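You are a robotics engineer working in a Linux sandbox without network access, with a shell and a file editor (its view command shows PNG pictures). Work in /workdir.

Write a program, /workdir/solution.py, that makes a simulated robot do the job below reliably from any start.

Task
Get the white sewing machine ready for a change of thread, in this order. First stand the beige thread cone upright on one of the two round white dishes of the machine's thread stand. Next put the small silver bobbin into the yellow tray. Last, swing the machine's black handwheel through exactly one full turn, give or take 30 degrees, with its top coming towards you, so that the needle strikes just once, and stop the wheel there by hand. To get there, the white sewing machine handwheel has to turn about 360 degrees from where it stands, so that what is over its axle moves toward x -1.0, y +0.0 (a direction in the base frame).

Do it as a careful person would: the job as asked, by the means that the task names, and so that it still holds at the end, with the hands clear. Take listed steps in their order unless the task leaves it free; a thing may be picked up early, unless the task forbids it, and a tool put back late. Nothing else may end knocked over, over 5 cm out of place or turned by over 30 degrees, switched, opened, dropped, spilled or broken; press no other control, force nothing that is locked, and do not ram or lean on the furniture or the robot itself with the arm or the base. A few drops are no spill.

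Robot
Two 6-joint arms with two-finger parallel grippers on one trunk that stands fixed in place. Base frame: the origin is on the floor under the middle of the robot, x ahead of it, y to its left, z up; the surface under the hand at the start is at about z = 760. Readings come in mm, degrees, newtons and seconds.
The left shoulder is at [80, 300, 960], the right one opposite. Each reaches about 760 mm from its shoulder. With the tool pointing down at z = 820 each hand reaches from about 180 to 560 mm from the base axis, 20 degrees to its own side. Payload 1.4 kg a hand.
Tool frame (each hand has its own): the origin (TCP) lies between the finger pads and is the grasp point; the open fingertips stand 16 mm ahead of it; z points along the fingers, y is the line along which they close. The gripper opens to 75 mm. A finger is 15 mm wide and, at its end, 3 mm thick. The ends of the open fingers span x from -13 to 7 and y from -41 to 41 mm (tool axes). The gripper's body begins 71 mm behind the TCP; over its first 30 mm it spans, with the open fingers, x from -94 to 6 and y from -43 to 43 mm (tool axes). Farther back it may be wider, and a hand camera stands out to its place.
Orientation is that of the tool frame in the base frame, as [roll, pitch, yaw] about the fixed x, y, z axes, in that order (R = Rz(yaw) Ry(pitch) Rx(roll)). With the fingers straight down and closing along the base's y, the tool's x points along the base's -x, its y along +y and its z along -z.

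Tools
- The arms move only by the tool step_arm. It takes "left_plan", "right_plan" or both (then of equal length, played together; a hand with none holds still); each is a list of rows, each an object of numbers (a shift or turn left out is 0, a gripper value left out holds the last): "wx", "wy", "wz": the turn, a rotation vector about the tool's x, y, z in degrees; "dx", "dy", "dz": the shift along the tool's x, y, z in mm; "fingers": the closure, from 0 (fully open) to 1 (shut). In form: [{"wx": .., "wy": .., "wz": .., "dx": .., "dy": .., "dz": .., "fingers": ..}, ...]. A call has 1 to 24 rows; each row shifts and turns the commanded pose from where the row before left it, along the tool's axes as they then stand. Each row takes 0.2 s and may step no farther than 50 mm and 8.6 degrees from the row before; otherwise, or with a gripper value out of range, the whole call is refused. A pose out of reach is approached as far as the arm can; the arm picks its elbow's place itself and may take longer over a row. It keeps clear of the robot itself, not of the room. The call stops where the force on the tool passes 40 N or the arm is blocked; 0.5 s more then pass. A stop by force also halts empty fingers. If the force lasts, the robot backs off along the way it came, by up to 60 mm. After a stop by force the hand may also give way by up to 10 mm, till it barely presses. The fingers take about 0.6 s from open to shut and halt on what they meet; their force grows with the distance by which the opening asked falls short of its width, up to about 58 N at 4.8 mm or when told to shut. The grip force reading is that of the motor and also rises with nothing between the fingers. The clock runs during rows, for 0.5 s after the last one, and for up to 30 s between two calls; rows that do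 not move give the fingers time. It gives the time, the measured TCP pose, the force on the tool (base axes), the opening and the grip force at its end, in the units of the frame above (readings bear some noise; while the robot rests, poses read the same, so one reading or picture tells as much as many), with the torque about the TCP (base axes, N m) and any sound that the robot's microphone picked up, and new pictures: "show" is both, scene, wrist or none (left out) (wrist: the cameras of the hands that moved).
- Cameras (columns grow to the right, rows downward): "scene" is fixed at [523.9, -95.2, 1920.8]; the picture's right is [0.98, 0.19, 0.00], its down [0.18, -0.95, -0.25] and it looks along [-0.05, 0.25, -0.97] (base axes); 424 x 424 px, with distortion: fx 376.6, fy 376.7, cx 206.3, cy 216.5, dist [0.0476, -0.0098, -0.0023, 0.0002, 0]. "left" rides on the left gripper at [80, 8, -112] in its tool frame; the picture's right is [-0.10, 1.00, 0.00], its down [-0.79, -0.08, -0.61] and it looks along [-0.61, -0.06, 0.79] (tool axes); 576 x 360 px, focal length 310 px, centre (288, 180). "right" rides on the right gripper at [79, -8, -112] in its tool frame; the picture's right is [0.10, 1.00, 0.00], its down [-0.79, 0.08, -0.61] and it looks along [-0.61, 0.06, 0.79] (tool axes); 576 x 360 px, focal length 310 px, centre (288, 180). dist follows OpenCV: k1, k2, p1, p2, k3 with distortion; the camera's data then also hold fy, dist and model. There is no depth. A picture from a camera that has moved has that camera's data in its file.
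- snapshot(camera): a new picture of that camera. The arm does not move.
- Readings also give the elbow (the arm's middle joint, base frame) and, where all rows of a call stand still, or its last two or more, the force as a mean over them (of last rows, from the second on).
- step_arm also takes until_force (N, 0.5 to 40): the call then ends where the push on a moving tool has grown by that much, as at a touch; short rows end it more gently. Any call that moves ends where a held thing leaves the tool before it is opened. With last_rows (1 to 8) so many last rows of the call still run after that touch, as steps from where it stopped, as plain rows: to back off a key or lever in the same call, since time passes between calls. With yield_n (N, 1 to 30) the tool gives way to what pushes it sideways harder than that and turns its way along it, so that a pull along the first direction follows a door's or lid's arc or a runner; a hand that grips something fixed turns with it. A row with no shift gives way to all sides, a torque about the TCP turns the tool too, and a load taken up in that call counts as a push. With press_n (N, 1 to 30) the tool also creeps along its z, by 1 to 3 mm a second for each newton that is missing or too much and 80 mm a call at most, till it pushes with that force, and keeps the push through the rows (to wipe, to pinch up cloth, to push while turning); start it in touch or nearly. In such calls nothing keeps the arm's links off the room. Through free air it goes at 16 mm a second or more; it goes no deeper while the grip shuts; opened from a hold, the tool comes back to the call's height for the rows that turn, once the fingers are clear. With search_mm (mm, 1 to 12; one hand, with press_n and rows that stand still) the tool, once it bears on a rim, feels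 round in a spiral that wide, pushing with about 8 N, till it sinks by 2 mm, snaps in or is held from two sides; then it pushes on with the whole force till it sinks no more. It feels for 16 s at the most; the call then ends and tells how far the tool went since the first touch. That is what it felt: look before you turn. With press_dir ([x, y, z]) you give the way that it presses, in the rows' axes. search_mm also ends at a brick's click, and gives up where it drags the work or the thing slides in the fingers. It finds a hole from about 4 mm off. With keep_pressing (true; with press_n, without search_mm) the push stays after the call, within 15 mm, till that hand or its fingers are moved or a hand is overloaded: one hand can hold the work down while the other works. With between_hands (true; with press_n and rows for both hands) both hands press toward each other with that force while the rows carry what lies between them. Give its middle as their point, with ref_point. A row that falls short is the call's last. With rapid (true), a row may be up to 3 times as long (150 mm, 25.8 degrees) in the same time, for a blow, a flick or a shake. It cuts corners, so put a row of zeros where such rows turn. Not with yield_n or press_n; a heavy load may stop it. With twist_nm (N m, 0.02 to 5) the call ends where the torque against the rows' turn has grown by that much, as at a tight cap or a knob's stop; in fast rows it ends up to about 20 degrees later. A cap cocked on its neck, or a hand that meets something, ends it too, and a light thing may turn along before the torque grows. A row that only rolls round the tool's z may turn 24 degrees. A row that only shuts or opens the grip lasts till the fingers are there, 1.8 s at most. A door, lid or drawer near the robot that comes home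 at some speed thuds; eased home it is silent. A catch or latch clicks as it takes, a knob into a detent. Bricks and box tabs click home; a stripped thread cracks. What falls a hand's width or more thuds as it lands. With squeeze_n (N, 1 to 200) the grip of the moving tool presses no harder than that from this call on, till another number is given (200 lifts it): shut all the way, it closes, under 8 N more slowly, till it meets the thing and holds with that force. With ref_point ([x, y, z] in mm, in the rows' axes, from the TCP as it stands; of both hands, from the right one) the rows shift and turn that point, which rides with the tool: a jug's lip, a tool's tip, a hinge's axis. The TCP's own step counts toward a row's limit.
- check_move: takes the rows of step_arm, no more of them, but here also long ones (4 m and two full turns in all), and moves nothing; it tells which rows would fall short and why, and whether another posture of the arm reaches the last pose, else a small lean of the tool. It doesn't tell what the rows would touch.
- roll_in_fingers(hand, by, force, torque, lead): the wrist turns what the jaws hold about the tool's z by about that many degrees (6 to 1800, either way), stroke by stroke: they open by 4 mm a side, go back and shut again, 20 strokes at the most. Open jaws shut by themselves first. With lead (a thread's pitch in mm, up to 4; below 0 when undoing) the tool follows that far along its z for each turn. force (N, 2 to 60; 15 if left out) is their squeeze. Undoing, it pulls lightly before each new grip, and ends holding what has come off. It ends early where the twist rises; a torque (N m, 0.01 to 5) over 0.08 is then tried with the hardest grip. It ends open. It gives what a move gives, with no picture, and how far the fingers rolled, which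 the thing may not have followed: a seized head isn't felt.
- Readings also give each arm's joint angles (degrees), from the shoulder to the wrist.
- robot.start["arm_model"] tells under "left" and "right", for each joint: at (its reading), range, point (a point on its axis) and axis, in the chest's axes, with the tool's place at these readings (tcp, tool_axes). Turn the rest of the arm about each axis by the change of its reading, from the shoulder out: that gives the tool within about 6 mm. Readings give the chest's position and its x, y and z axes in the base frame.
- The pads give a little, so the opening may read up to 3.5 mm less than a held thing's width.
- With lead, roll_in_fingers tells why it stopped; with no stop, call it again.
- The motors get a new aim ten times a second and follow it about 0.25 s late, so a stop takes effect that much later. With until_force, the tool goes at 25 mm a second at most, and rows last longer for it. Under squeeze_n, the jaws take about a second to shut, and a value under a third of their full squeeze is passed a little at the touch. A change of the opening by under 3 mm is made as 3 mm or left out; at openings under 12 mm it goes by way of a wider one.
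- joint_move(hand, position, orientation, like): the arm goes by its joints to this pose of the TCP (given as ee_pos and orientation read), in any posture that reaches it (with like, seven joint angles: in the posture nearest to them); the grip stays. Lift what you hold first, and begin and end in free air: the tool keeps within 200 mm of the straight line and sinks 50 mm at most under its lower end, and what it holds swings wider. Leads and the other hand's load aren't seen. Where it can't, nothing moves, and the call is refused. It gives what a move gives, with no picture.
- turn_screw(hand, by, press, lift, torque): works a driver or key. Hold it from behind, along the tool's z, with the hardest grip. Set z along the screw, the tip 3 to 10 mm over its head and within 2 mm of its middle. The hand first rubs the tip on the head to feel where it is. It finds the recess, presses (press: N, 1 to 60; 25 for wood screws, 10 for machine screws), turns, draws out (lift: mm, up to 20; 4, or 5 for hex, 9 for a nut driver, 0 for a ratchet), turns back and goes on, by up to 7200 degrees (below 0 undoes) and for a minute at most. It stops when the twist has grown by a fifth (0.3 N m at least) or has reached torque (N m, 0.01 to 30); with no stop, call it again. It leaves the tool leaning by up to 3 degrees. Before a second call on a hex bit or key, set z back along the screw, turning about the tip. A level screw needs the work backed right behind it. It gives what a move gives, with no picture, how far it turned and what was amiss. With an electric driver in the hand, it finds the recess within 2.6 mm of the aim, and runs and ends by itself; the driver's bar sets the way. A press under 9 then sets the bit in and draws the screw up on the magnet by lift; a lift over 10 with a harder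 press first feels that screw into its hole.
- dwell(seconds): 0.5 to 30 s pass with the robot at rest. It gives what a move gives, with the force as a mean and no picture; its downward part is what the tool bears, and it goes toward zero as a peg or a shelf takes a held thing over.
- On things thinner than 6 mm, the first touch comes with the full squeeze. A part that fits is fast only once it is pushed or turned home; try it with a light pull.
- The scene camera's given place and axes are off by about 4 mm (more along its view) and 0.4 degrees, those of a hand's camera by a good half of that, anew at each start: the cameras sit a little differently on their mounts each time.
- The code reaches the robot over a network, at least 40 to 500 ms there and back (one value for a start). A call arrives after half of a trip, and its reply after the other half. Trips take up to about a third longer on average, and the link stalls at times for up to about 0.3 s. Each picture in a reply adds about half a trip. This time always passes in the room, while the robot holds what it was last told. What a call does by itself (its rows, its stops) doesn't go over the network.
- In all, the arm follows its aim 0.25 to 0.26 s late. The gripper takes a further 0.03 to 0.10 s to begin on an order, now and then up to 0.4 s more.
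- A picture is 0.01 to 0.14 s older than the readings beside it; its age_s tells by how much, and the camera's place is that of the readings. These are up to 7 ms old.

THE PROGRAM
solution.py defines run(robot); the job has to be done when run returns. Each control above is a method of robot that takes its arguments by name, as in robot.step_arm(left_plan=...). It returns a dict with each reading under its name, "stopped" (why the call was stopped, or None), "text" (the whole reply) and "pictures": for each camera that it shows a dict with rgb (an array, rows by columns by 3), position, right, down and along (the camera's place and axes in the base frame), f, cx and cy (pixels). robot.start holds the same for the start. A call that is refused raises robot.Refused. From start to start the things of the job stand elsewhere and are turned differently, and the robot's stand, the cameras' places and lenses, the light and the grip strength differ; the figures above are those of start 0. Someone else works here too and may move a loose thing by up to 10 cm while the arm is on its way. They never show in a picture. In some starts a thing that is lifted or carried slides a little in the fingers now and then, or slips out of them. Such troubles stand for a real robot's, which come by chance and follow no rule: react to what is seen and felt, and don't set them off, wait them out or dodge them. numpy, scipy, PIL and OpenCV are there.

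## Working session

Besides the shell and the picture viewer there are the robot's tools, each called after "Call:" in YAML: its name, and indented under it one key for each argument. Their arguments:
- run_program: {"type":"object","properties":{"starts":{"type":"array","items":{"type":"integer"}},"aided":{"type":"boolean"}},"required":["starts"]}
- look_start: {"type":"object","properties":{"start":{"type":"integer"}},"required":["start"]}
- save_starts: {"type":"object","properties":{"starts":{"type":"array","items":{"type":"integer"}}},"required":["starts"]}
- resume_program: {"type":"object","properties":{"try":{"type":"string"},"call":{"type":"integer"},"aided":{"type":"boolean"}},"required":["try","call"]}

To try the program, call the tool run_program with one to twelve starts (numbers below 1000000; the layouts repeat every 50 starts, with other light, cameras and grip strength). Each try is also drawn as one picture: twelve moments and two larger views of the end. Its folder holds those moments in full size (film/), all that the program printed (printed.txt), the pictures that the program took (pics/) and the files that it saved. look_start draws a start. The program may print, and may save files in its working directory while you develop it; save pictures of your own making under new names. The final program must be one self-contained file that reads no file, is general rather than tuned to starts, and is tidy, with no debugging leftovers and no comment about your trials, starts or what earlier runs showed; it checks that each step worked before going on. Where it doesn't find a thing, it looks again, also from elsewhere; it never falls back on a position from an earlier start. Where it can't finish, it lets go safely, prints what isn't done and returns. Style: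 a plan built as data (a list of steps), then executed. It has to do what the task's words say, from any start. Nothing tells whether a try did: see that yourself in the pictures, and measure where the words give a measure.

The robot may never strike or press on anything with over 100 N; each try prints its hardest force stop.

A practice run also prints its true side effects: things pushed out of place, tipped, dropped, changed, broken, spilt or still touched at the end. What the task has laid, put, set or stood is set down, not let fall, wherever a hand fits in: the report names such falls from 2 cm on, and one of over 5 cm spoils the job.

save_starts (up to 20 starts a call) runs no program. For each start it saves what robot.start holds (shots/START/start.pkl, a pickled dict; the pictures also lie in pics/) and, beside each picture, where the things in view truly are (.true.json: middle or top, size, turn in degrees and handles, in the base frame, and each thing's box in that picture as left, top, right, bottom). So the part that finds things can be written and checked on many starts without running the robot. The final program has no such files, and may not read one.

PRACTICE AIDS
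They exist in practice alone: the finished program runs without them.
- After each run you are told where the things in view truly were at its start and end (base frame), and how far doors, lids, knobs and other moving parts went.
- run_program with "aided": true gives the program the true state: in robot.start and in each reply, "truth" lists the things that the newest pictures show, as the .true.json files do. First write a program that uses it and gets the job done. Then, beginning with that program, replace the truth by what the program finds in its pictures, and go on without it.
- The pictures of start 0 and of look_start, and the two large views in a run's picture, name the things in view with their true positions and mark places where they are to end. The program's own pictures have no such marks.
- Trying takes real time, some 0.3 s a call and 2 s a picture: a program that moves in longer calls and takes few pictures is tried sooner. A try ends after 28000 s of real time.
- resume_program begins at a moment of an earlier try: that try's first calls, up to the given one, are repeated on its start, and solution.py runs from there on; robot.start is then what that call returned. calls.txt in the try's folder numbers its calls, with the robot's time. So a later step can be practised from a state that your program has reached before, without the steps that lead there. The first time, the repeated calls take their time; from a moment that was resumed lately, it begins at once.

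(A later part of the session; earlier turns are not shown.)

```bash
cd /workdir && ls -la . src dev && cat src/a_arm.py
```

```text
.:
total 40
drwxr-xr-x  8 agent agent 4096 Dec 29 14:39 .
drwxr-xr-x 22 root  root  4096 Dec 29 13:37 ..
drwxr-xr-x  3 agent agent 4096 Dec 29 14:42 dev
drwxr-xr-x  2 agent agent 4096 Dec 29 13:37 pics
drwxr-xr-x 10 agent agent 4096 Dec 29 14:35 runs
drwxr-xr-x 52 agent agent 4096 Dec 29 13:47 shots
-rw-r--r--  1 agent agent 1416 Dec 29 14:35 solution.py
drwxr-xr-x  2 agent agent 4096 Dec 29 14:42 src
drwxr-xr-x  3 agent agent 4096 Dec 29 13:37 start0

dev:
total 22140
drwxr-xr-x 3 agent agent    4096 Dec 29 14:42 .
drwxr-xr-x 8 agent agent    4096 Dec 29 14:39 ..
-rw-r--r-- 1 agent agent   29893 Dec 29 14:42 S.py
drwxr-xr-x 2 agent agent    4096 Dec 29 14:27 __pycache__
-rw-r--r-- 1 agent agent  653233 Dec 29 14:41 a.png
-rw-r--r-- 1 agent agent     174 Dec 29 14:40 build.py
-rw-r--r-- 1 agent agent 9007458 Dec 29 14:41 cache.pkl
-rw-r--r-- 1 agent agent    1019 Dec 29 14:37 data.py
-rw-r--r-- 1 agent agent     869 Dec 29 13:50 kin.py
-rw-r--r-- 1 agent agent    4302 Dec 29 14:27 lib0.py
-rw-r--r-- 1 agent agent 3117523 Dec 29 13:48 m0.png
-rw-r--r-- 1 agent agent 3248899 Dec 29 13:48 m12.png
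-rw-r--r-- 1 agent agent 2852547 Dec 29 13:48 m24.png
-rw-r--r-- 1 agent agent 3157841 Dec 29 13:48 m36.png
-rw-r--r-- 1 agent agent  527867 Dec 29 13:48 m48.png
-rw-r--r-- 1 agent agent     538 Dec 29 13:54 mont.py
-rw-r--r-- 1 agent agent     344 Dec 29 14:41 t_cache.py
-rw-r--r-- 1 agent agent     643 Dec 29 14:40 t_machine.py
-rw-r--r-- 1 agent agent    1217 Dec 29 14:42 t_things.py
-rw-r--r-- 1 agent agent     658 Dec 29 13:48 tab.py
-rw-r--r-- 1 agent agent    1177 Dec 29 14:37 wire.py

src:
total 44
drwxr-xr-x 2 agent agent  4096 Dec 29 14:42 .
drwxr-xr-x 8 agent agent  4096 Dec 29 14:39 ..
-rw-r--r-- 1 agent agent  7270 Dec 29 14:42 a_arm.py
-rw-r--r-- 1 agent agent  2936 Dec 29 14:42 b_shapes.py
-rw-r--r-- 1 agent agent 11195 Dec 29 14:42 c_vision.py
-rw-r--r-- 1 agent agent  8492 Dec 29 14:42 d_find.py
"""Ready the sewing machine for a change of thread: cone on a dish, bobbin in the tray, one turn of the wheel."""
from functools import cached_property

import cv2
import numpy as np
from scipy import ndimage, optimize
from scipy.spatial.transform import Rotation

HANDS = ("left", "right")
UP = np.array([0.0, 0.0, 1.0])


class Trouble(Exception):
    """A step did not go as planned."""


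# ---------------------------------------------------------------- frames (4 x 4 matrices; mm and degrees)

def turn(axis, degrees):
    """Rotation about coordinate axis 0, 1 or 2; an array of angles gives a stack of frames."""
    angle = np.radians(degrees)
    i, j = (axis + 1) % 3, (axis + 2) % 3
    frame = np.tile(np.eye(4), np.shape(angle) + (1, 1))
    frame[..., i, i] = frame[..., j, j] = np.cos(angle)
    frame[..., j, i] = np.sin(angle)
    frame[..., i, j] = -np.sin(angle)
    return frame


def shift(offset):
    offset = np.asarray(offset, float)
    frame = np.tile(np.eye(4), offset.shape[:-1] + (1, 1))
    frame[..., :3, 3] = offset
    return frame


def twist(rotvec):
    rotvec = np.asarray(rotvec, float)
    frame = np.tile(np.eye(4), rotvec.shape[:-1] + (1, 1))
    frame[..., :3, :3] = Rotation.from_rotvec(np.radians(rotvec)).as_matrix()
    return frame


def rotvec_of(frame):
    return Rotation.from_matrix(frame[..., :3, :3]).as_rotvec(degrees=True)


def apply(frame, points):
    """Points (n x 3) given in a frame, or in each of a stack of frames, as seen from outside."""
    return np.asarray(points, float) @ np.swapaxes(frame[..., :3, :3], -1, -2) + frame[..., None, :3, 3]


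def wrap(degrees):
    return (degrees + 180.0) % 360.0 - 180.0


def heading(vector):
    return np.degrees(np.arctan2(vector[..., 1], vector[..., 0]))


def length(vectors):
    return np.linalg.norm(vectors, axis=-1)


def combinations(*ranges):
    """Every combination of the given values, as one array for each range."""
    return [axis.ravel() for axis in np.meshgrid(*ranges, indexing="ij")]


def blend(start, end, shares):
    """Poses on the straight way between two poses."""
    shares = np.asarray(shares, float)[:, None]
    poses = start @ twist(shares * rotvec_of(inverse(start) @ end))
    poses[:, :3, 3] = start[:3, 3] + shares * (end[:3, 3] - start[:3, 3])
    return poses


inverse = np.linalg.inv


# ---------------------------------------------------------------- the arms

ARM_BASE = {"left": (60.0, 300.0, 960.0), "right": (60.0, -300.0, 960.0)}
JOINT_SIGNS = {"left": np.array([-1, 1, 1, 1, -1, -1]), "right": np.ones(6)}
JOINT_ZEROS = np.array([0, 0, 90, 0, 90, 0])
JOINT_LIMITS = np.array([[-148, -88, 2, -88, 2, -118], [173, 118, 175, 88, 178, 118]])
JOINT_STIFFNESS = np.array([80.0, 80.0, 80.0, 10.0, 10.0, 10.0])  # N m per radian
SHOULDER, UPPER_ARM, FOREARM, WRIST, FLANGE = 20.0, 264.0, (245.0, 0.0, 60.0), 74.0, (166.3, 0.0, -44.0)
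FINGERTIP = 16.0
WIDEST = 75.0


def aim(azimuth, dip, roll=0.0):
    """Tool orientation whose fingers point along the azimuth and dip below the horizontal."""
    return turn(2, azimuth) @ turn(1, dip) @ turn(0, roll) @ turn(1, 90.0)


def link_frames(hand, joints):
    """Frames of the upper arm, forearm, wrist, hand mount and tool."""
    angles = JOINT_SIGNS[hand] * (np.asarray(joints, float) - JOINT_ZEROS)
    upper = shift(ARM_BASE[hand]) @ turn(2, angles[..., 0]) @ shift([SHOULDER, 0, 0]) @ turn(1, angles[..., 1])
    fore = upper @ shift([0, 0, UPPER_ARM]) @ turn(1, angles[..., 2])
    wrist = fore @ shift(FOREARM) @ turn(1, angles[..., 3])
    mount = wrist @ shift([WRIST, 0, 0]) @ turn(2, -angles[..., 4])
    tool = mount @ turn(0, angles[..., 5]) @ shift(FLANGE) @ turn(1, 90.0)
    return upper, fore, wrist, mount, tool


def tool_pose(hand, joints):
    return link_frames(hand, joints)[-1]


def solve_joints(hand, poses):
    """Joint angles for tool poses; not-a-number where the arm is too short."""
    flange = poses @ turn(1, -90.0)
    centre = (flange @ shift(-np.array(FLANGE)))[..., :3, 3] - ARM_BASE[hand]
    swing = heading(centre)
    local = turn(2, -swing) @ flange
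    dip = np.degrees(np.arctan2(-local[..., 2, 0], local[..., 0, 0]))
    yaw = -np.degrees(np.arcsin(np.clip(local[..., 1, 0], -1, 1)))
    rest = turn(2, yaw) @ turn(1, -dip) @ local
    roll = np.degrees(np.arctan2(rest[..., 2, 1], rest[..., 1, 1]))
    out = length(centre[..., :2]) - SHOULDER - WRIST * np.cos(np.radians(dip))
    up = centre[..., 2] + WRIST * np.sin(np.radians(dip))
    span = np.hypot(out, up)
    cosine = (UPPER_ARM ** 2 + span ** 2 - length(FOREARM) ** 2) / (2 * UPPER_ARM * span)
    lean = np.pi / 2 - np.arctan2(up, out) - np.arccos(np.where(np.abs(cosine) < 1, cosine, np.nan))
    slope = np.arctan2(up - UPPER_ARM * np.cos(lean), out - UPPER_ARM * np.sin(lean))
    fore = np.degrees(np.arctan2(FOREARM[2], FOREARM[0]) - slope)
    angles = np.stack([swing, np.degrees(lean), fore - np.degrees(lean), dip - fore, yaw, roll], axis=-1)
    return JOINT_SIGNS[hand] * angles + JOINT_ZEROS


def joint_room(joints):
    """Degrees to the nearest joint limit or to a stretched elbow; negative where out of reach."""
    room = np.minimum(joints - JOINT_LIMITS[0], JOINT_LIMITS[1] - joints)
    room[..., 2] -= 18.0
    return np.nan_to_num(room.min(axis=-1), nan=-99.0)


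def pushing_pose(hand, pose, force):
    """The pose to command so that the springy joints leave the fingertips at `pose`, pushing with `force`."""
    joints = solve_joints(hand, pose)
    tips = (tool_pose(hand, joints + np.vstack([np.zeros(6), 0.01 * np.eye(6)])) @ shift([0, 0, FINGERTIP]))[:, :3, 3]
    torques = (tips[1:] - tips[0]) / 1000.0 / np.radians(0.01) @ force
    return tool_pose(hand, joints + np.degrees(torques / JOINT_STIFFNESS))


def chain(start, end, count):
    """Balls (x, y, z, radius) in a row."""
    return np.linspace(start, end, count)


def finger_balls(opening):
    balls = []
    for side in (-1, 1):
        pad = side * opening / 2
        balls += [chain((-3, pad + side * 2, 9, 7), (-8, pad + side * 7, -22, 12), 4),
                  chain((-8, pad + side * 11, -40, 15), (-8, pad + side * 16, -60, 18), 2),
                  chain((-24, pad + side * 8, -36, 14), (-56, pad + side * 12, -64, 18), 3)]
    return np.vstack(balls)


HAND_BALLS = np.vstack([[(x, y, -88, 22) for x in (-14, -44, -74) for y in (-28, 0, 28)],
                        [(-44, 0, -120, 36)], chain((5, 0, -135, 12), (55, 0, -128, 12), 4), [(83, 0, -121, 22)]])
LINK_BALLS = (np.vstack([chain((0, 0, 0, 44), (0, 0, 200, 44), 6), [(0, 0, UPPER_ARM, 62)]]),
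              np.vstack([[(35, 0, 45, 62)], chain((80, 0, 60, 40), (245, 0, 60, 40), 6)]),
              np.array([(35, 0, 25, 38), (74, 0, 45, 38), (74, 0, 65, 38)]),
              np.array([(-12, 0, 0, 40), (18, 0, 0, 38)]))


def arm_balls(hand, joints, opening, load=None):
    """Centres and radii of balls that cover an arm; `load` holds more balls in the tool's frame."""
    tool = [HAND_BALLS, finger_balls(opening)] + ([] if load is None else [load])
    groups = LINK_BALLS + (np.vstack(tool),)
    centres = [apply(frame, balls[:, :3]) for frame, balls in zip(link_frames(hand, joints), groups)]
    return np.concatenate(centres, axis=-2), np.concatenate([balls[:, 3] for balls in groups])
```

```bash
cd /workdir && cat src/b_shapes.py src/c_vision.py
```

```text
# ---------------------------------------------------------------- sizes of the things
# The machine's frame lies on the floor under the wheel: x leads away from the operator, y along the axle.

TABLE_TOP = 780.0
TABLE = (-262.0, 298.0, -311.0, 889.0)
BED, BED_TOP = (-130.0, 130.0, -5.0, 515.0), 798.0
WHEEL_FACE, WHEEL_RADIUS = np.array([0.0, -13.0, 1005.0]), 55.0
WHEEL_PROFILE = ((0.0, 52.0), (3.0, 55.0), (18.0, 55.0), (27.0, 50.0))  # (depth behind the face, radius)
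POLE = (230.0, -171.0)
DISHES, DISH_RADIUS = np.array([(230.0, -86.0, 966.0), (230.0, -256.0, 966.0)]), 55.0
MACHINE_BOXES = np.array([(*BED, TABLE_TOP, BED_TOP),
                          (-62, 62, 20, 160, 798, 1075),       # pillar
                          (-95, -60, 40, 155, 838, 958),       # stitch dial and reverse lever
                          (-55, 80, 160, 400, 945, 1065),      # arm
                          (-85, -50, 200, 260, 990, 1035),     # thread tension
                          (-10, 10, 190, 220, 1060, 1125),     # spool pin
                          (-70, 80, 390, 500, 798, 1070),      # head
                          (-10, 20, 440, 470, 1060, 1125)])    # presser screw
WHEEL_BOXES = np.array([(-55, 55, -13, 20, 975, 1035), (-44, 44, -13, 20, 961, 1049), (-30, 30, -13, 20, 950, 1060)])
STAND_POSTS = np.array([(*POLE, 10, TABLE_TOP, 1450), (*POLE, 32, TABLE_TOP, 792), (*POLE, 34, 945, 962)])
DISH_POSTS = np.array([(x, y, DISH_RADIUS, z - 14, z) for x, y, z in DISHES])
CLUTTER = (-270.0, 700.0, -1100.0, -345.0, 0.0, 950.0)  # kept out of: the crowded bench past the table's end
TRUNK_BOXES = np.array([(-100, 160, -450, 450, 800, 860), (-100, -20, -40, 40, 860, 1900)])

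# The cone from its foot up, as (height, radius) of the rims of its green foot, its thread and its green tip.
CONE_FOOT = ((0.0, 37.0), (4.0, 37.0), (16.0, 27.0))
CONE_THREAD = ((16.0, 27.0), (128.0, 19.5))
CONE_TIP = ((128.0, 11.0), (147.0, 10.5))
CONE_BALLS = np.vstack([[(26 * np.cos(a), 26 * np.sin(a), 10, 12) for a in np.radians(np.arange(0, 360, 45))],
                        chain((0, 0, 30, 28), (0, 0, 114, 22), 6), [(0, 0, 137, 14)]])
BOBBIN_RADIUS, BOBBIN_HEIGHT = 13.0, 11.0
TRAY_SIZE, TRAY_FLOOR = (150.0, 90.0, 18.0), 3.0


def ring(centre, radius, count, axis=2):
    angles = np.linspace(0, 2 * np.pi, count, endpoint=False)
    across = np.eye(3)[[(axis + 1) % 3, (axis + 2) % 3]]
    return np.asarray(centre, float) + radius * np.column_stack([np.cos(angles), np.sin(angles)]) @ across


def rims(profile, count=20):
    return np.vstack([ring((0, 0, height), radius, count) for height, radius in profile])


def corners(box):
    return np.column_stack(combinations(box[0:2], box[2:4], box[4:6])).astype(float)


def post_rims(post):
    x, y, radius, bottom, top = post
    return rims(((bottom, radius), (top, radius))) + (x, y, 0)


def placed(pose, balls):
    return np.column_stack([apply(pose, balls[:, :3]), balls[:, 3]])


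# ---------------------------------------------------------------- pictures

class View:
    """A picture with its camera. Pixel coordinates are array indices, column first."""

    def __init__(self, picture):
        self.rgb = np.asarray(picture["rgb"], np.float32)
        self.height, self.width = self.rgb.shape[:2]
        self.pose = shift(picture["position"])
        axes = np.column_stack([picture["right"], picture["down"], picture["along"]])
        self.pose[:3, :3] = Rotation.from_matrix(axes).as_matrix()
        self.focal = np.array([picture["f"], picture.get("fy", picture["f"])])
        self.centre = np.array([picture["cx"], picture["cy"]]) - 0.5
        self.lens = np.array(picture.get("dist", np.zeros(5)), float)
        self.covered = np.zeros((self.height, self.width), bool)

    @cached_property
    def colours(self):
        """The picture without its colour cast, with the room's whites near 1."""
        pixels = blur(self.rgb, 0.6).reshape(-1, 3) + 8.0
        light = pixels.min(axis=1)
        whites = pixels[(light > np.percentile(light, 75)) & (light < np.percentile(light, 97) + 1)]
        return (pixels / np.median(whites, axis=0)).reshape(self.rgb.shape).astype(np.float32)

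    @cached_property
    def channels(self):
        red, green, blue = np.moveaxis(self.colours, -1, 0)
        warm, sunny = np.log(red / green), np.log(green / blue)
        return {"colour": self.colours,
                "light": self.colours.mean(axis=-1),
                "greenness": green - (red + blue) / 2,
                "yellowness": (red + green) / 2 - blue,
                "green": ramp(-warm, 0.1, 0.4) * ramp(sunny, 0.05, 0.25) * ramp(green, 0.15, 0.3),
                "yellow": ramp(sunny, 0.45, 0.7) * ramp(warm, 0.0, 0.1) * ramp(red, 0.25, 0.4),
                "beige": (ramp(warm, 0.03, 0.09) * ramp(-warm, -0.36, -0.26) * ramp(sunny, 0.07, 0.15)
                          * ramp(-sunny, -0.6, -0.42) * ramp(green, 0.18, 0.3))}

    @property
    def eye(self):
        return self.pose[:3, 3]

    def project(self, points, pose=None):
        pose = self.pose if pose is None else pose
        local = (points - pose[:3, 3]) @ pose[:3, :3]
        x, y = np.moveaxis(local[..., :2] / np.maximum(local[..., 2:], 1.0), -1, 0)
        k1, k2, p1, p2, k3 = self.lens
        r = np.minimum(x * x + y * y, 1.0)
        gain = 1 + r * (k1 + r * (k2 + r * k3))
        x, y = np.clip(x, -9, 9), np.clip(y, -9, 9)
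        bent = x * gain + 2 * p1 * x * y + p2 * (r + 2 * x * x), y * gain + p1 * (r + 2 * y * y) + 2 * p2 * x * y
        return np.stack(bent, axis=-1) * self.focal + self.centre

    def rays(self, pixels):
        flat = ((np.asarray(pixels, float) - self.centre) / self.focal).reshape(-1, 1, 2)
        straight = cv2.undistortPoints(flat, np.eye(3), self.lens).reshape(-1, 2)
        rays = np.column_stack([straight, np.ones(len(straight))]) @ self.pose[:3, :3].T
        return rays / length(rays)[:, None]

    def on_level(self, pixels, level):
        """Where the rays through the pixels meet a horizontal plane."""
        rays = self.rays(pixels)
        return self.eye + rays * ((level - self.eye[2]) / np.minimum(rays[:, 2:], -1e-3))

    def scale(self, points):
        """Pixels per millimetre."""
        return self.focal[0] / np.maximum((points - self.eye) @ self.pose[:3, 2], 1.0)

    def shows(self, pixels):
        return sample((~self.covered).astype(np.float32), pixels) > 0.99

    def shape_mask(self, shapes, grow=0):
        """The pixels covered by convex shapes, each given by its corner points."""
        mask = np.zeros((self.height, self.width), np.uint8)
        for points in shapes:
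            cv2.fillConvexPoly(mask, cv2.convexHull(np.round(self.project(points) * 8).astype(np.int32)), 1, shift=3)
        return cv2.dilate(mask, np.ones((2 * grow + 1,) * 2, np.uint8)) > 0

    def ball_mask(self, centres, radii):
        mask = np.zeros((self.height, self.width), np.uint8)
        for pixel, size in zip(self.project(centres), radii * self.scale(centres)):
            if size < self.width:
                cv2.circle(mask, tuple(int(v) for v in np.round(pixel)), int(np.ceil(size)), 1, -1)
        return mask > 0


def sample(image, pixels):
    """Values between pixels; zero outside of the picture."""
    where = np.moveaxis(pixels, -1, 0)[::-1]
    if image.ndim == 2:
        return ndimage.map_coordinates(image, where, order=1)
    return np.stack([ndimage.map_coordinates(image[..., c], where, order=1) for c in range(image.shape[2])], axis=-1)


def blur(image, sigma):
    return cv2.GaussianBlur(np.asarray(image, np.float32), (0, 0), sigma)


def ramp(values, low, high):
    return np.clip((values - low) / (high - low), 0.0, 1.0).astype(np.float32)


def peaks(scores, count, apart):
    """Flat indices of the highest local maxima."""
    found = np.flatnonzero(scores == ndimage.maximum_filter(scores, apart))
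    return found[np.argsort(-scores.ravel()[found])[:count]]


def normals_of(start, end):
    along = end - start
    return along[..., ::-1] * (1, -1) / np.maximum(length(along)[..., None], 1e-9)


def nearest_edges(image, pixels, normals, reach, sign=0):
    """Offset along each normal to the clearest edge within reach, and its steepness.

    With a sign, only edges count where the single channel rises (+1) or falls (-1) along the normal.
    """
    steps = np.arange(-reach - 1.0, reach + 1.01, 0.5)
    profiles = sample(image, pixels[:, None] + steps[:, None] * normals[:, None])
    slopes = profiles[:, 2:] - profiles[:, :-2]
    slopes = length(slopes) if image.ndim == 3 else np.maximum(sign * slopes, 0) if sign else np.abs(slopes)
    steps = steps[1:-1]
    best = 1 + np.argmax((slopes * np.exp(-0.5 * (steps / reach) ** 2))[:, 1:-1], axis=1)
    before, at, after = (slopes[np.arange(len(best)), best + k] for k in (-1, 0, 1))
    return steps[best] + np.clip(0.25 * (after - before) / np.maximum(2 * at - before - after, 1e-6), -0.5, 0.5), at


def fit_outline(outline, find_edges, spread, reaches):
    """Parameters, near zero within their spread, that lay an outline on the picture's edges.

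    outline(parameters) gives pixels and normals; find_edges(pixels, normals, reach) gives offsets and weights.
    Also tells which share of the outline then lies on an edge.
    """
    spread = np.asarray(spread, float)
    scaled = np.zeros(len(spread))
    for reach in reaches:
        pixels, normals = outline(scaled * spread, renew=True)
        offsets, weights = find_edges(pixels, normals, reach)
        slopes = np.column_stack([np.sum((outline((scaled + 0.01 * step) * spread)[0] - pixels) * normals, axis=1)
                                  for step in np.eye(len(spread))]) / 0.01
        change = np.zeros(len(spread))
        for tolerance in np.geomspace(reach, max(0.7, reach / 6), 6):
            trust = weights / (1 + ((offsets - slopes @ change) / tolerance) ** 2) ** 2
            change = np.linalg.solve(slopes.T @ (trust[:, None] * slopes) + np.eye(len(spread)),
                                     slopes.T @ (trust * offsets) - scaled)
        scaled += change
    on_edge = (weights > 0.3) & (np.abs(offsets - slopes @ change) < 1.2)
    return scaled * spread, on_edge.sum() / max((weights > 0).sum(), 1)


# ---------------------------------------------------------------- finding the machine

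def machine_lines():
    """Short strokes along the edges of the table, the bed and the dishes: their starts and their ends."""
    strokes = []
    for (x0, x1, y0, y1), level in ((TABLE, TABLE_TOP), (BED, BED_TOP)):
        path = np.array([(x0, y1, level), (x0, y0, level), (x1, y0, level), (x1, y1, level)])
        for start, end in zip(path[:-1], path[1:]):
            points = np.linspace(start, end, int(length(end - start) / 20))[1:-1]
            strokes.append((points, points + (end - start) / length(end - start)))
    for dish in DISHES:
        points = ring(dish, DISH_RADIUS - 0.5, 36)
        strokes.append((points, points + np.cross(UP, points - dish) / DISH_RADIUS))
    return np.vstack([s[0] for s in strokes]), np.vstack([s[1] for s in strokes])


def machine_shapes(machine):
    shapes = [corners(box) for box in np.vstack([MACHINE_BOXES[1:], WHEEL_BOXES])]
    shapes += [post_rims(post) for post in np.vstack([STAND_POSTS, DISH_POSTS])]
    return [apply(machine, points) for points in shapes]


def edge_support(view, tones, starts, ends, width, faint=0.06):
    """How clearly, from 0 to 1, the picture has an edge along each stroke and not across it."""
    pixels = view.project(starts)
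    normals = normals_of(pixels, view.project(ends))
    across, along = (length(sample(tones, pixels + width * step) - sample(tones, pixels - width * step))
                     for step in (normals, normals[..., ::-1] * (1, -1)))
    support = np.maximum(across - along, 0)
    return np.where(view.shows(pixels), support / (support + along + faint), 0.15)


def find_machine(view):
    """The machine's frame and the scene camera's corrected pose, or None."""
    tones = np.log(blur(view.rgb, 1.0) + 15.0)
    xs, ys = np.arange(0.0, 1000.0, 5.0), np.arange(-1000.0, 1000.0, 5.0)
    spots = np.column_stack(combinations(xs, ys, DISHES[0, 2:]))
    flat = sample(tones, view.project(spots)).reshape(len(xs), len(ys), 3)
    slope_x, slope_y = np.gradient(flat, axis=(0, 1))
    roundness = np.zeros(flat.shape[:2])
    for x, y, _ in ring((0, 0, 0), 1.0, 32):
        across, along = length(slope_x * x + slope_y * y), length(slope_x * y - slope_y * x)
        support = np.maximum(across - along, 0) / (across + 0.03)
        roundness += ndimage.shift(support, (-x * DISH_RADIUS / 5, -y * DISH_RADIUS / 5), order=1)
    found, dish, yaws = combinations(peaks(roundness, 12, 9), (0, 1), np.arange(-180.0, 180.0, 1.0))
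    frames = shift(spots[found]) @ turn(2, yaws) @ shift(-DISHES[dish])
    frames = frames[inverse(frames)[:, 0, 3] < TABLE[0]]  # the robot stands on the operator's side
    starts, ends = machine_lines()
    scores = edge_support(view, tones, apply(frames, starts), apply(frames, ends), 1.5).mean(axis=1)
    machine = frames[np.argmax(scores)]

    lowest = starts[:, 2] <= BED_TOP
    hidden = sample(view.shape_mask(machine_shapes(machine), 2).astype(np.float32), view.project(apply(machine, starts)))
    starts, ends = (points[~lowest | (hidden == 0)] for points in (starts, ends))
    tones = np.log(blur(view.rgb, 0.6) + 15.0)

    def moved(p):
        return machine @ shift([p[0], p[1], 0]) @ turn(2, p[2]), view.pose @ shift(p[3:6]) @ twist(p[6:9])

    def outline(p, renew=False):
        frame, camera = moved(p)
        pixels = view.project(apply(frame, starts), camera)
        return pixels, normals_of(pixels, view.project(apply(frame, ends), camera))

    def find_edges(pixels, normals, reach):
        offsets, steepness = nearest_edges(tones, pixels, normals, reach)
        return offsets, (view.shows(pixels + 3 * normals) & view.shows(pixels - 3 * normals)) * ramp(steepness, 0, 0.08)

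    best, share = fit_outline(outline, find_edges, (40, 40, 4, 3, 3, 6, 0.3, 0.3, 0.3), (6, 5, 4, 3, 2, 2))
    return moved(best) if share > 0.65 else None
```

```bash
cd /workdir && cat src/d_find.py; cat solution.py; cat dev/lib0.py dev/data.py dev/build.py dev/wire.py dev/mont.py
```

```text
# ---------------------------------------------------------------- finding the loose things and the wheel
# A part is a convex shape, the channel in which its outline shows, and whether that rises or falls outward.

CONE_PARTS = ((rims(CONE_FOOT), "greenness", -1), (rims(CONE_THREAD), "colour", 0), (rims(CONE_TIP), "greenness", -1))
BOBBIN_PARTS = ((rims(((0.0, BOBBIN_RADIUS), (BOBBIN_HEIGHT, BOBBIN_RADIUS))), "light", 0),)
TRAY_PARTS = ((np.vstack([ring((x * (TRAY_SIZE[0] / 2 - inset - 8), y * (TRAY_SIZE[1] / 2 - inset - 8), z), 8, 8)
                          for x in (-1, 1) for y in (-1, 1) for inset, z in ((3, 0), (0, TRAY_SIZE[2]))]),
               "yellowness", -1),)
WHEEL_PARTS = ((np.vstack([ring((0, y, 0), r, 32, axis=1) for y, r in WHEEL_PROFILE]), "light", 1),)


def silhouette(view, parts, pose):
    """Strokes round each part as the view sees it, in the thing's own frame, without those behind other parts."""
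    hulls = [view.project(apply(pose, points)).astype(np.float32) for points, _, _ in parts]
    starts, ends, owners = [], [], []
    for owner, ((points, _, _), pixels) in enumerate(zip(parts, hulls)):
        order = cv2.convexHull(pixels, returnPoints=False).ravel()
        loop = np.append(order, order[0])
        run = np.concatenate([[0], np.cumsum(length(np.diff(pixels[loop], axis=0)))])
        marks = np.linspace(0, run[-1], int(np.clip(run[-1] / 3, 16, 90)), endpoint=False)
        here, ahead = (np.column_stack([np.interp(marks + lead, run, points[loop, k]) for k in range(3)])
                       for lead in (0.0, 0.2))
        others = [apply(pose, p) for k, (p, _, _) in enumerate(parts) if k != owner]
        free = sample(view.shape_mask(others).astype(np.float32), view.project(apply(pose, here))) < 0.99
        starts.append(here[free])
        ends.append(ahead[free])
        owners.append(np.full(free.sum(), owner))
    return np.vstack(starts), np.vstack(ends), np.concatenate(owners)


def fit_thing(view, parts, pose, spread, reaches):
    """Lay a thing's outline on the picture. The spread is that of its shifts and turns along the base's axes."""
    def moved(p):
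        return shift(pose[:3, 3] + p[:3]) @ twist(p[3:]) @ shift(-pose[:3, 3]) @ pose

    strokes = {}

    def outline(p, renew=False):
        if renew:
            strokes["starts"], strokes["ends"], strokes["owners"] = silhouette(view, parts, moved(p))
        pixels = view.project(apply(moved(p), strokes["starts"]))
        return pixels, normals_of(pixels, view.project(apply(moved(p), strokes["ends"])))

    def find_edges(pixels, normals, reach):
        offsets, steepness = np.zeros((2, len(pixels)))
        for owner, (_, channel, sign) in enumerate(parts):
            mine = strokes["owners"] == owner
            offsets[mine], steepness[mine] = nearest_edges(view.channels[channel], pixels[mine], normals[mine], reach, sign)
        clear = view.shows(pixels + (reach + 1) * normals) & view.shows(pixels - (reach + 1) * normals)
        return offsets, clear * np.maximum(ramp(steepness, 0.005, 0.035), 1e-3)

    best, share = fit_outline(outline, find_edges, spread, reaches)
    return moved(best), share


def lying(azimuth):
    """Pose of a cone on its side whose tip points along the azimuth, from the point under its middle."""
    slope = np.degrees(np.arctan2(CONE_FOOT[1][1] - CONE_THREAD[1][1], CONE_THREAD[1][0] - CONE_FOOT[1][0]))
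    return turn(2, azimuth) @ shift([-70.0, 0.0, CONE_FOOT[1][1]]) @ turn(1, 90.0 + slope)


def cone_likeness(view, poses):
    """How well, from 0 to 1, the colours of the picture fit the cone at each pose."""
    feet, axes = poses[:, :3, 3], poses[:, :3, 2]
    sideways = np.cross(axes, feet + 70 * axes - view.eye)
    sideways /= np.maximum(length(sideways)[:, None], 1e-6)

    def mean(channel, spots, unseen):
        heights, offsets = np.array(spots, float).T
        pixels = view.project(feet[:, None] + heights[:, None] * axes[:, None] + offsets[:, None] * sideways[:, None])
        return np.where(view.shows(pixels), sample(view.channels[channel], pixels), unseen).mean(axis=1)

    thread = mean("beige", [(h, s * (21 - h / 18)) for h in (30, 50, 70, 90, 115) for s in (-1, 1)], 0.4)
    beside = mean("beige", [(h, s * (37 - h / 16)) for h in (40, 70, 100, 125) for s in (-1, 1)], 0.3)
    tip = mean("green", [(142, -5), (142, 5), (146, 0)], 0.4)
    foot = mean("green", [(5, -32), (5, 32)], 0.4)
    return (np.sqrt(thread * (tip + foot) / 2) + thread - 0.5 * beside) / 2


def find_cone(view, machine):
    """The cone's pose on the table, the bed or a dish, upright or lying; None if it does not show."""
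    spots = np.column_stack(combinations(np.arange(TABLE[0], TABLE[1], 6.0), np.arange(TABLE[2], 500, 6.0), [TABLE_TOP]))
    on_bed = (spots[:, 0] > BED[0]) & (spots[:, 0] < BED[1]) & (spots[:, 1] > BED[2])
    spots[on_bed, 2] = BED_TOP
    nearby = np.column_stack(combinations(np.arange(-48, 49, 6.0), np.arange(-48, 49, 6.0), [0.0]))
    spots = apply(machine, np.vstack([spots, DISHES[0] + nearby, DISHES[1] + nearby]))
    beige = cv2.dilate(blur(view.channels["beige"] * ~view.covered, 1.0), np.ones((13, 13)))
    upright = shift(spots[sample(beige, view.project(spots + 70 * UP)) > 0.4])
    fallen = shift(spots[sample(beige, view.project(spots + 28 * UP)) > 0.4])[::2]
    poses = np.concatenate([upright, (fallen[:, None] @ lying(np.arange(0.0, 360.0, 12.0))).reshape(-1, 4, 4)])
    if not len(poses):
        return None
    scores = cone_likeness(view, poses) + 0.03 * poses[:, 2, 2]
    pose = poses[np.argmax(scores)]
    if scores.max() < 0.5:
        return None
    return fit_thing(view, CONE_PARTS, pose, (6, 6, 0.5, 0.1, 0.1, 0.1 if pose[2, 2] > 0.9 else 6), (3, 2, 2))[0]


def find_tray(view, machine):
    """The tray's pose on the table, its x along its long side; None if it does not show."""
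    spots = np.column_stack(combinations(np.arange(TABLE[0], TABLE[1], 7.0), np.arange(TABLE[2], 500, 7.0), [TABLE_TOP]))
    spots = apply(machine, spots)
    hidden = view.covered | view.shape_mask(machine_shapes(machine))
    yellow = view.channels["yellow"] * ~hidden
    reach = int(60 * np.median(view.scale(spots))) * 2 + 1
    spots = spots[sample(cv2.dilate(blur(yellow, 2.0), np.ones((reach, reach))), view.project(spots)) > 0.6]
    if not len(spots):
        return None
    poses = (shift(spots)[:, None] @ turn(2, np.arange(0.0, 180.0, 7.5))).reshape(-1, 4, 4)
    inside = np.column_stack(combinations(np.linspace(-66, 66, 6), np.linspace(-36, 36, 4), [12.0]))
    outside = np.array([(x, y, 12.0) for x in (-60, -20, 20, 60) for y in (-56, 56)]
                       + [(x, y, 12.0) for x in (-86, 86) for y in (-30, 0, 30)])
    evidence = np.where(hidden, 0.5, yellow).astype(np.float32)
    scores = (sample(evidence, view.project(apply(poses, inside))).mean(axis=1)
              - 0.5 * sample(yellow, view.project(apply(poses, outside))).mean(axis=1))
    if scores.max() < 0.6:
        return None
    return fit_thing(view, TRAY_PARTS, poses[np.argmax(scores)], (8, 8, 0.5, 0.1, 0.1, 8), (4, 3, 2))[0]


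def bobbin_likeness(view, spots):
    """How clearly, from 0 to 1, a colourless disc of the bobbin's size shows on each spot."""
    rim = ring((0, 0, BOBBIN_HEIGHT), BOBBIN_RADIUS, 20)
    width = np.clip(1.5 * np.median(view.scale(spots)), 1.0, 3.0)
    tones = np.log(blur(view.colours, 0.6 * width))
    starts = spots[:, None] + rim
    support = edge_support(view, tones, starts, starts + np.cross(UP, rim) / BOBBIN_RADIUS, width, faint=0.03)
    opposite = np.minimum(support, np.roll(support, 10, axis=1))
    middle = sample(tones, view.project(spots[:, None] + rim * (0.5, 0.5, 1))).mean(axis=1)
    return (support.mean(axis=1) + opposite.mean(axis=1)) / 2 * ramp(-np.ptp(middle, axis=1), -0.5, -0.25)


def find_bobbins(view, spots, count=3):
    """The likeliest places of the bobbin among the spots, as (likeness, place), best first."""
    spots = spots[view.shows(view.project(spots + BOBBIN_HEIGHT * UP))]
    found = []
    scores = bobbin_likeness(view, spots) if len(spots) else np.zeros(0)
    while len(found) < count and scores.size and scores.max() > 0.1:
        close = spots[np.argmax(scores)] + np.column_stack(combinations(*[np.arange(-3, 3.1, 0.5)] * 2, [0.0]))
        fine = bobbin_likeness(view, close)
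        found.append((fine.max(), close[np.argmax(fine)]))
        scores[length(spots - found[-1][1]) < 25] = 0
    return sorted(found, key=lambda item: -item[0])
import sys,os
sys.path.insert(0,'/workdir/dev')
from lib0 import *
def run(robot):
    b=Bot(robot);h='right'
    b.jgo(h,[540,-300,1000],aim(0,65))
    b.jgo(h,[480,-130,1100],aim(20,45))
    R=aim(65,20);C=np.array([535,35,1005.])
    tip=lambda a,d,r=38:C+[-r*np.sin(np.radians(a)),d,r*np.cos(np.radians(a))]-16*R[:,2]
    b.jgo(h,tip(0,-60),R,show='wrist')
    b.go(h,tip(0,-60),R,fingers=1)
    b.go(h,tip(0,-20),R)
    b.go(h,tip(0,0),R)
    K=np.array([80,80,80,10,10,10.])
    def cmd(a,fn,ft):
        q=ik(h,tip(a,0.3*fn),R);t=np.array([-np.cos(np.radians(a)),0,-np.sin(np.radians(a))])
        return fk(h,q+np.degrees(jac(h,q,[0,0,16])[:3].T@(np.array([0,fn,0])+ft*t)/K))
    def do(L,a):
        rr=[]
        for c in L: rr+=rows(*b.cmd[h],*c);b.cmd[h]=c
        b.r=robot.step_arm(right_plan=rr,show='wrist')
        p,Q=pose(b.r,h);t=p+16*Q[:,2]-C
        print(a,'now',[x['now'] for x in b.r['truth'] if 'handwheel' in x['name']],'tip r %.1f ang %.0f y %.1f'%(np.hypot(t[0],t[2]),np.degrees(np.arctan2(-t[0],t[2]))%360,t[1]),b.r['right_ft_force'],b.r['time'],b.r['stopped'],[l for l in b.r['text'].split('\n')[17:] if 'chest' not in l and 'allow' not in l]);b.log.append(b.r)
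    do([cmd(0,f,0) for f in range(1,14)],0)
    for a in range(0,360,30):
        do([cmd(a+5*k+5,13,2) for k in range(6)],a+30)
    do([cmd(360,f,0) for f in range(13,-1,-1)],360)
    do([(tip(0,-20),R)],360)
    b.save()
import numpy as np, pickle
from scipy.spatial.transform import Rotation as Rot
np.set_printoptions(precision=1,suppress=True,linewidth=170)
def pose(r,h):
    return np.array(r[h+'_ee_pos'],float),Rot.from_euler('xyz',r[h+'_orientation'],degrees=True).as_matrix()
def frame(z,y):
    z=np.array(z,float);z/=np.linalg.norm(z);y=np.array(y,float);y-=z*(y@z);y/=np.linalg.norm(y)
    return np.column_stack([np.cross(y,z),y,z])
def rows(p0,R0,p1,R1,mm=40,deg=8,fingers=None):
    rv=Rot.from_matrix(R0.T@R1).as_rotvec(degrees=True)
    n=int(max(1,np.ceil(np.linalg.norm(p1-p0)/mm),np.ceil(np.linalg.norm(rv)/deg)))
    out=[];R=R0
    for i in range(n):
        d=R.T@(p1-p0)/n;w=rv/n
        row=dict(dx=d[0],dy=d[1],dz=d[2],wx=w[0],wy=w[1],wz=w[2])
        if fingers is not None: row['fingers']=fingers
        out.append({k:float(v) for k,v in row.items()});R=R@Rot.from_rotvec(w,degrees=True).as_matrix()
    return out
class Bot:
    def __init__(s,robot):
        s.robot=robot;s.r=robot.start;s.cmd={h:pose(s.r,h) for h in('left','right')};s.log=[]
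    def go(s,h,p,R=None,mm=40,deg=8,fingers=None,**kw):
        p=np.array(p,float);R=s.cmd[h][1] if R is None else R
        rr=rows(*s.cmd[h],p,R,mm,deg,fingers)
        for i in range(0,len(rr),24):
            k=dict(kw)
            if i+24<len(rr):k.pop('show',None)
            s.r=s.robot.step_arm(**{h+'_plan':rr[i:i+24]},**k)
            s.log.append(s.r)
        s.cmd[h]=(p,R);s.rep(h);return s.r
    def rep(s,h):
        q,Q=pose(s.r,h);p,R=s.cmd[h]
        print(f"t={s.r['time']:.1f}",h,'cmd',p,'err',q-p,'rot',Rot.from_matrix(Q@R.T).as_rotvec(degrees=True),'F',s.r[h+'_ft_force'],'op',s.r[h+'_opening'],'q',s.r[h+'_joint angles'],s.r['stopped'] or '')
    def save(s): pickle.dump(s.log,open('log.pkl','wb'))

LIM=np.array([[-148,173],[-88,118],[2,175],[-88,88],[2,178],[-118,118]],float)
def Rz(a): c,s=np.cos(a),np.sin(a);return np.array([[c,-s,0],[s,c,0],[0,0,1]])
def Ry(a): c,s=np.cos(a),np.sin(a);return np.array([[c,0,s],[0,1,0],[-s,0,c]])
def Rx(a): c,s=np.cos(a),np.sin(a);return np.array([[1,0,0],[0,c,-s],[0,s,c]])
T0=np.array([[0,0,1],[0,1,0],[-1,0,0.]])
def sg(h): return np.array([1,1,1,1,1,1.]) if h=='right' else np.array([-1,1,1,1,-1,-1.])
def fk(h,q):
    s=sg(h);a=np.radians(s*(np.array(q)-[0,0,90,0,90,0]))
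    R=Rz(a[0]);p=np.array([60,300 if h=='left' else -300,960.])+R@[20,0,0]
    R=R@Ry(a[1]);p=p+R@[0,0,264]
    R=R@Ry(a[2]);p=p+R@[245,0,60]
    R=R@Ry(a[3]);p=p+R@[74,0,0]
    R=R@Rz(-a[4])@Rx(a[5]);p=p+R@[166.3,0,-44]
    return p,R@T0
def ik(h,p,R):
    W=p-166.3*R[:,2]-44*R[:,0]-[60,300 if h=='left' else -300,960]
    a0=np.arctan2(W[1],W[0]);M=Rz(-a0)@R@T0.T
    z=M[:,0];pit=np.arctan2(-z[2],z[0]);a4=-np.arcsin(z[1])
    X=Rz(a4)@Ry(-pit)@M;a5=np.arctan2(X[2,1],X[1,1])
    u=np.hypot(W[0],W[1])-20-74*np.cos(pit);v=W[2]+74*np.sin(pit)
    L=np.hypot(245,60);d=np.hypot(u,v);c=(264**2+d*d-L*L)/(2*264*d)
    if abs(c)>1: return None
    a1=np.pi/2-np.arctan2(v,u)-np.arccos(c)
    e=np.array([u-264*np.sin(a1),v-264*np.cos(a1)]);f=-np.arctan2(e[1],e[0])+np.arctan2(60,245)
    return sg(h)*np.degrees([a0,a1,f-a1,pit-f,a4,a5])+[0,0,90,0,90,0]
def margin(q): return -99 if q is None else min((q-LIM[:,0]).min(),(LIM[:,1]-q).min())
def jrows(h,q0,q1,mm=40,deg=8):
    n=1
    while True:
        P=[fk(h,q0+(q1-q0)*i/n) for i in range(n+1)]
        rr=[rows(*P[i],*P[i+1],mm,deg) for i in range(n)]
        if all(len(r)==1 for r in rr) and np.abs(q1-q0).max()/n<10: return [r[0] for r in rr]
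        n+=1
def jgo(s,h,p,R,**kw):
    p=np.array(p,float);q1=ik(h,p,R);assert margin(q1)>1,q1
    rr=jrows(h,ik(h,*s.cmd[h]),q1)
    for i in range(0,len(rr),24):
        k=dict(kw)
        if i+24<len(rr):k.pop('show',None)
        s.r=s.robot.step_arm(**{h+'_plan':rr[i:i+24]},**k);s.log.append(s.r)
    s.cmd[h]=(p,R);s.rep(h);return s.r
Bot.jgo=jgo
def aim(az,pitch,roll=0): return Rz(np.radians(az))@Ry(np.radians(pitch))@Rx(np.radians(roll))@T0
def jac(h,q,off=np.zeros(3)):
    p,R=fk(h,q);p=p+R@off;J=np.zeros((6,6))
    for i in range(6):
        d=np.array(q,float);d[i]+=1e-3;p2,R2=fk(h,d);p2=p2+R2@off
        J[:3,i]=(p2-p)/1000/np.radians(1e-3);J[3:,i]=Rot.from_matrix(R2@R.T).as_rotvec()/np.radians(1e-3)
    return J
def qof(r,h): return np.array(r[h+'_joint angles'])[[0,1,3,4,5,6]]
import json,pickle,numpy as np,cv2
def load(s):
    d=pickle.load(open(f'/workdir/shots/{s}/start.pkl','rb'));t=[]
    for c in ['scene','left','right']: t+=json.load(open(f'/workdir/shots/{s}/pics/000_{c}.true.json'))['things']
    w=[x for x in t if x['name'].endswith('handwheel')][0]
    ax=np.array(w['axis']);ax/=np.linalg.norm(ax);Y=-ax;X=np.array([Y[1],-Y[0],0])
    M=np.eye(4);M[:3,0]=X;M[:3,1]=Y;M[:2,3]=w['centre'][:2]
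    tr=[x for x in t if x['name'] in('parts tray','finished tray')][0]
    return d,dict(M=M,cone=np.array(t[0]['centre']),bobbin=np.array([x for x in t if x['name']=='bobbin'][0]['centre']),tray=np.array(tr.get('centre',tr.get('top'))),tray_yaw=tr['yaw'],all=t)
def proj(p,P):
    d=np.asarray(P,float)-p['position'];z=d@p['along'];x=d@p['right']/z;y=d@p['down']/z
    if 'dist' in p:
        k1,k2,p1,p2,k3=p['dist'];r=x*x+y*y;g=1+r*(k1+r*(k2+r*k3))
        x,y=x*g+2*p1*x*y+p2*(r+2*x*x),y*g+p1*(r+2*y*y)+2*p2*x*y
    return np.stack([p['cx']+p['f']*x,p['cy']+p.get('fy',p['f'])*y],-1)
import glob
def text(): return ''.join(open(f).read() for f in sorted(glob.glob('/workdir/src/?_*.py')))
if __name__=='__main__': open('/workdir/dev/S.py','w').write(text())
import sys;sys.path.insert(0,'/workdir/dev')
from data import *
def box(x0,x1,y0,y1,z0,z1):
    C=np.array([[x,y,z] for x in(x0,x1) for y in(y0,y1) for z in(z0,z1)],float)
    return [np.linspace(C[i],C[j],12) for i in range(8) for j in range(i+1,8) if bin(i^j).count('1')==1]
def circ(c,r,ax):
    a=np.linspace(0,2*np.pi,40);u=np.eye(3)[(ax+1)%3];v=np.eye(3)[(ax+2)%3]
    return [np.array(c)+r*(np.outer(np.cos(a),u)+np.outer(np.sin(a),v))]
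def draw(p,lines,k=2,col=(255,0,0),im=None):
    if im is None: im=cv2.resize(p['rgb'],None,fx=k,fy=k,interpolation=cv2.INTER_CUBIC)
    for L in lines:
        ok=(L-p['position'])@p['along']>30
        uv=proj(p,L[ok])*k
        if len(uv)>1 and np.abs(uv).max()<1e4: cv2.polylines(im,[np.round((uv-.5)*8).astype('i4')],False,col,1,cv2.LINE_AA,3)
    return im
def tf(M,lines): return [L@M[:3,:3].T+M[:3,3] for L in lines]
def grid(ims,cols,out='/workdir/dev/a.png'):
    h=max(i.shape[0] for i in ims);w=max(i.shape[1] for i in ims)
    G=np.zeros((h*((len(ims)+cols-1)//cols),w*cols,3),'u1')
    for k,i in enumerate(ims): G[h*(k//cols):h*(k//cols)+i.shape[0],w*(k%cols):w*(k%cols)+i.shape[1]]=i
    cv2.imwrite(out,G[...,::-1])
import sys,glob
from PIL import Image
def mont(files,out,cols=3,scale=1):
    ims=[Image.open(f).convert('RGB') for f in files]
    ims=[i.resize((int(i.width*scale),int(i.height*scale)),Image.BICUBIC) for i in ims]
    w=max(i.width for i in ims);h=max(i.height for i in ims)
    im=Image.new('RGB',(w*min(cols,len(ims)),h*((len(ims)+cols-1)//cols)))
    for k,i in enumerate(ims): im.paste(i,(w*(k%cols),h*(k//cols)))
    im.save(out)
if __name__=='__main__': mont(sys.argv[3:],'/workdir/dev/a.png',int(sys.argv[1]),float(sys.argv[2]))
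```

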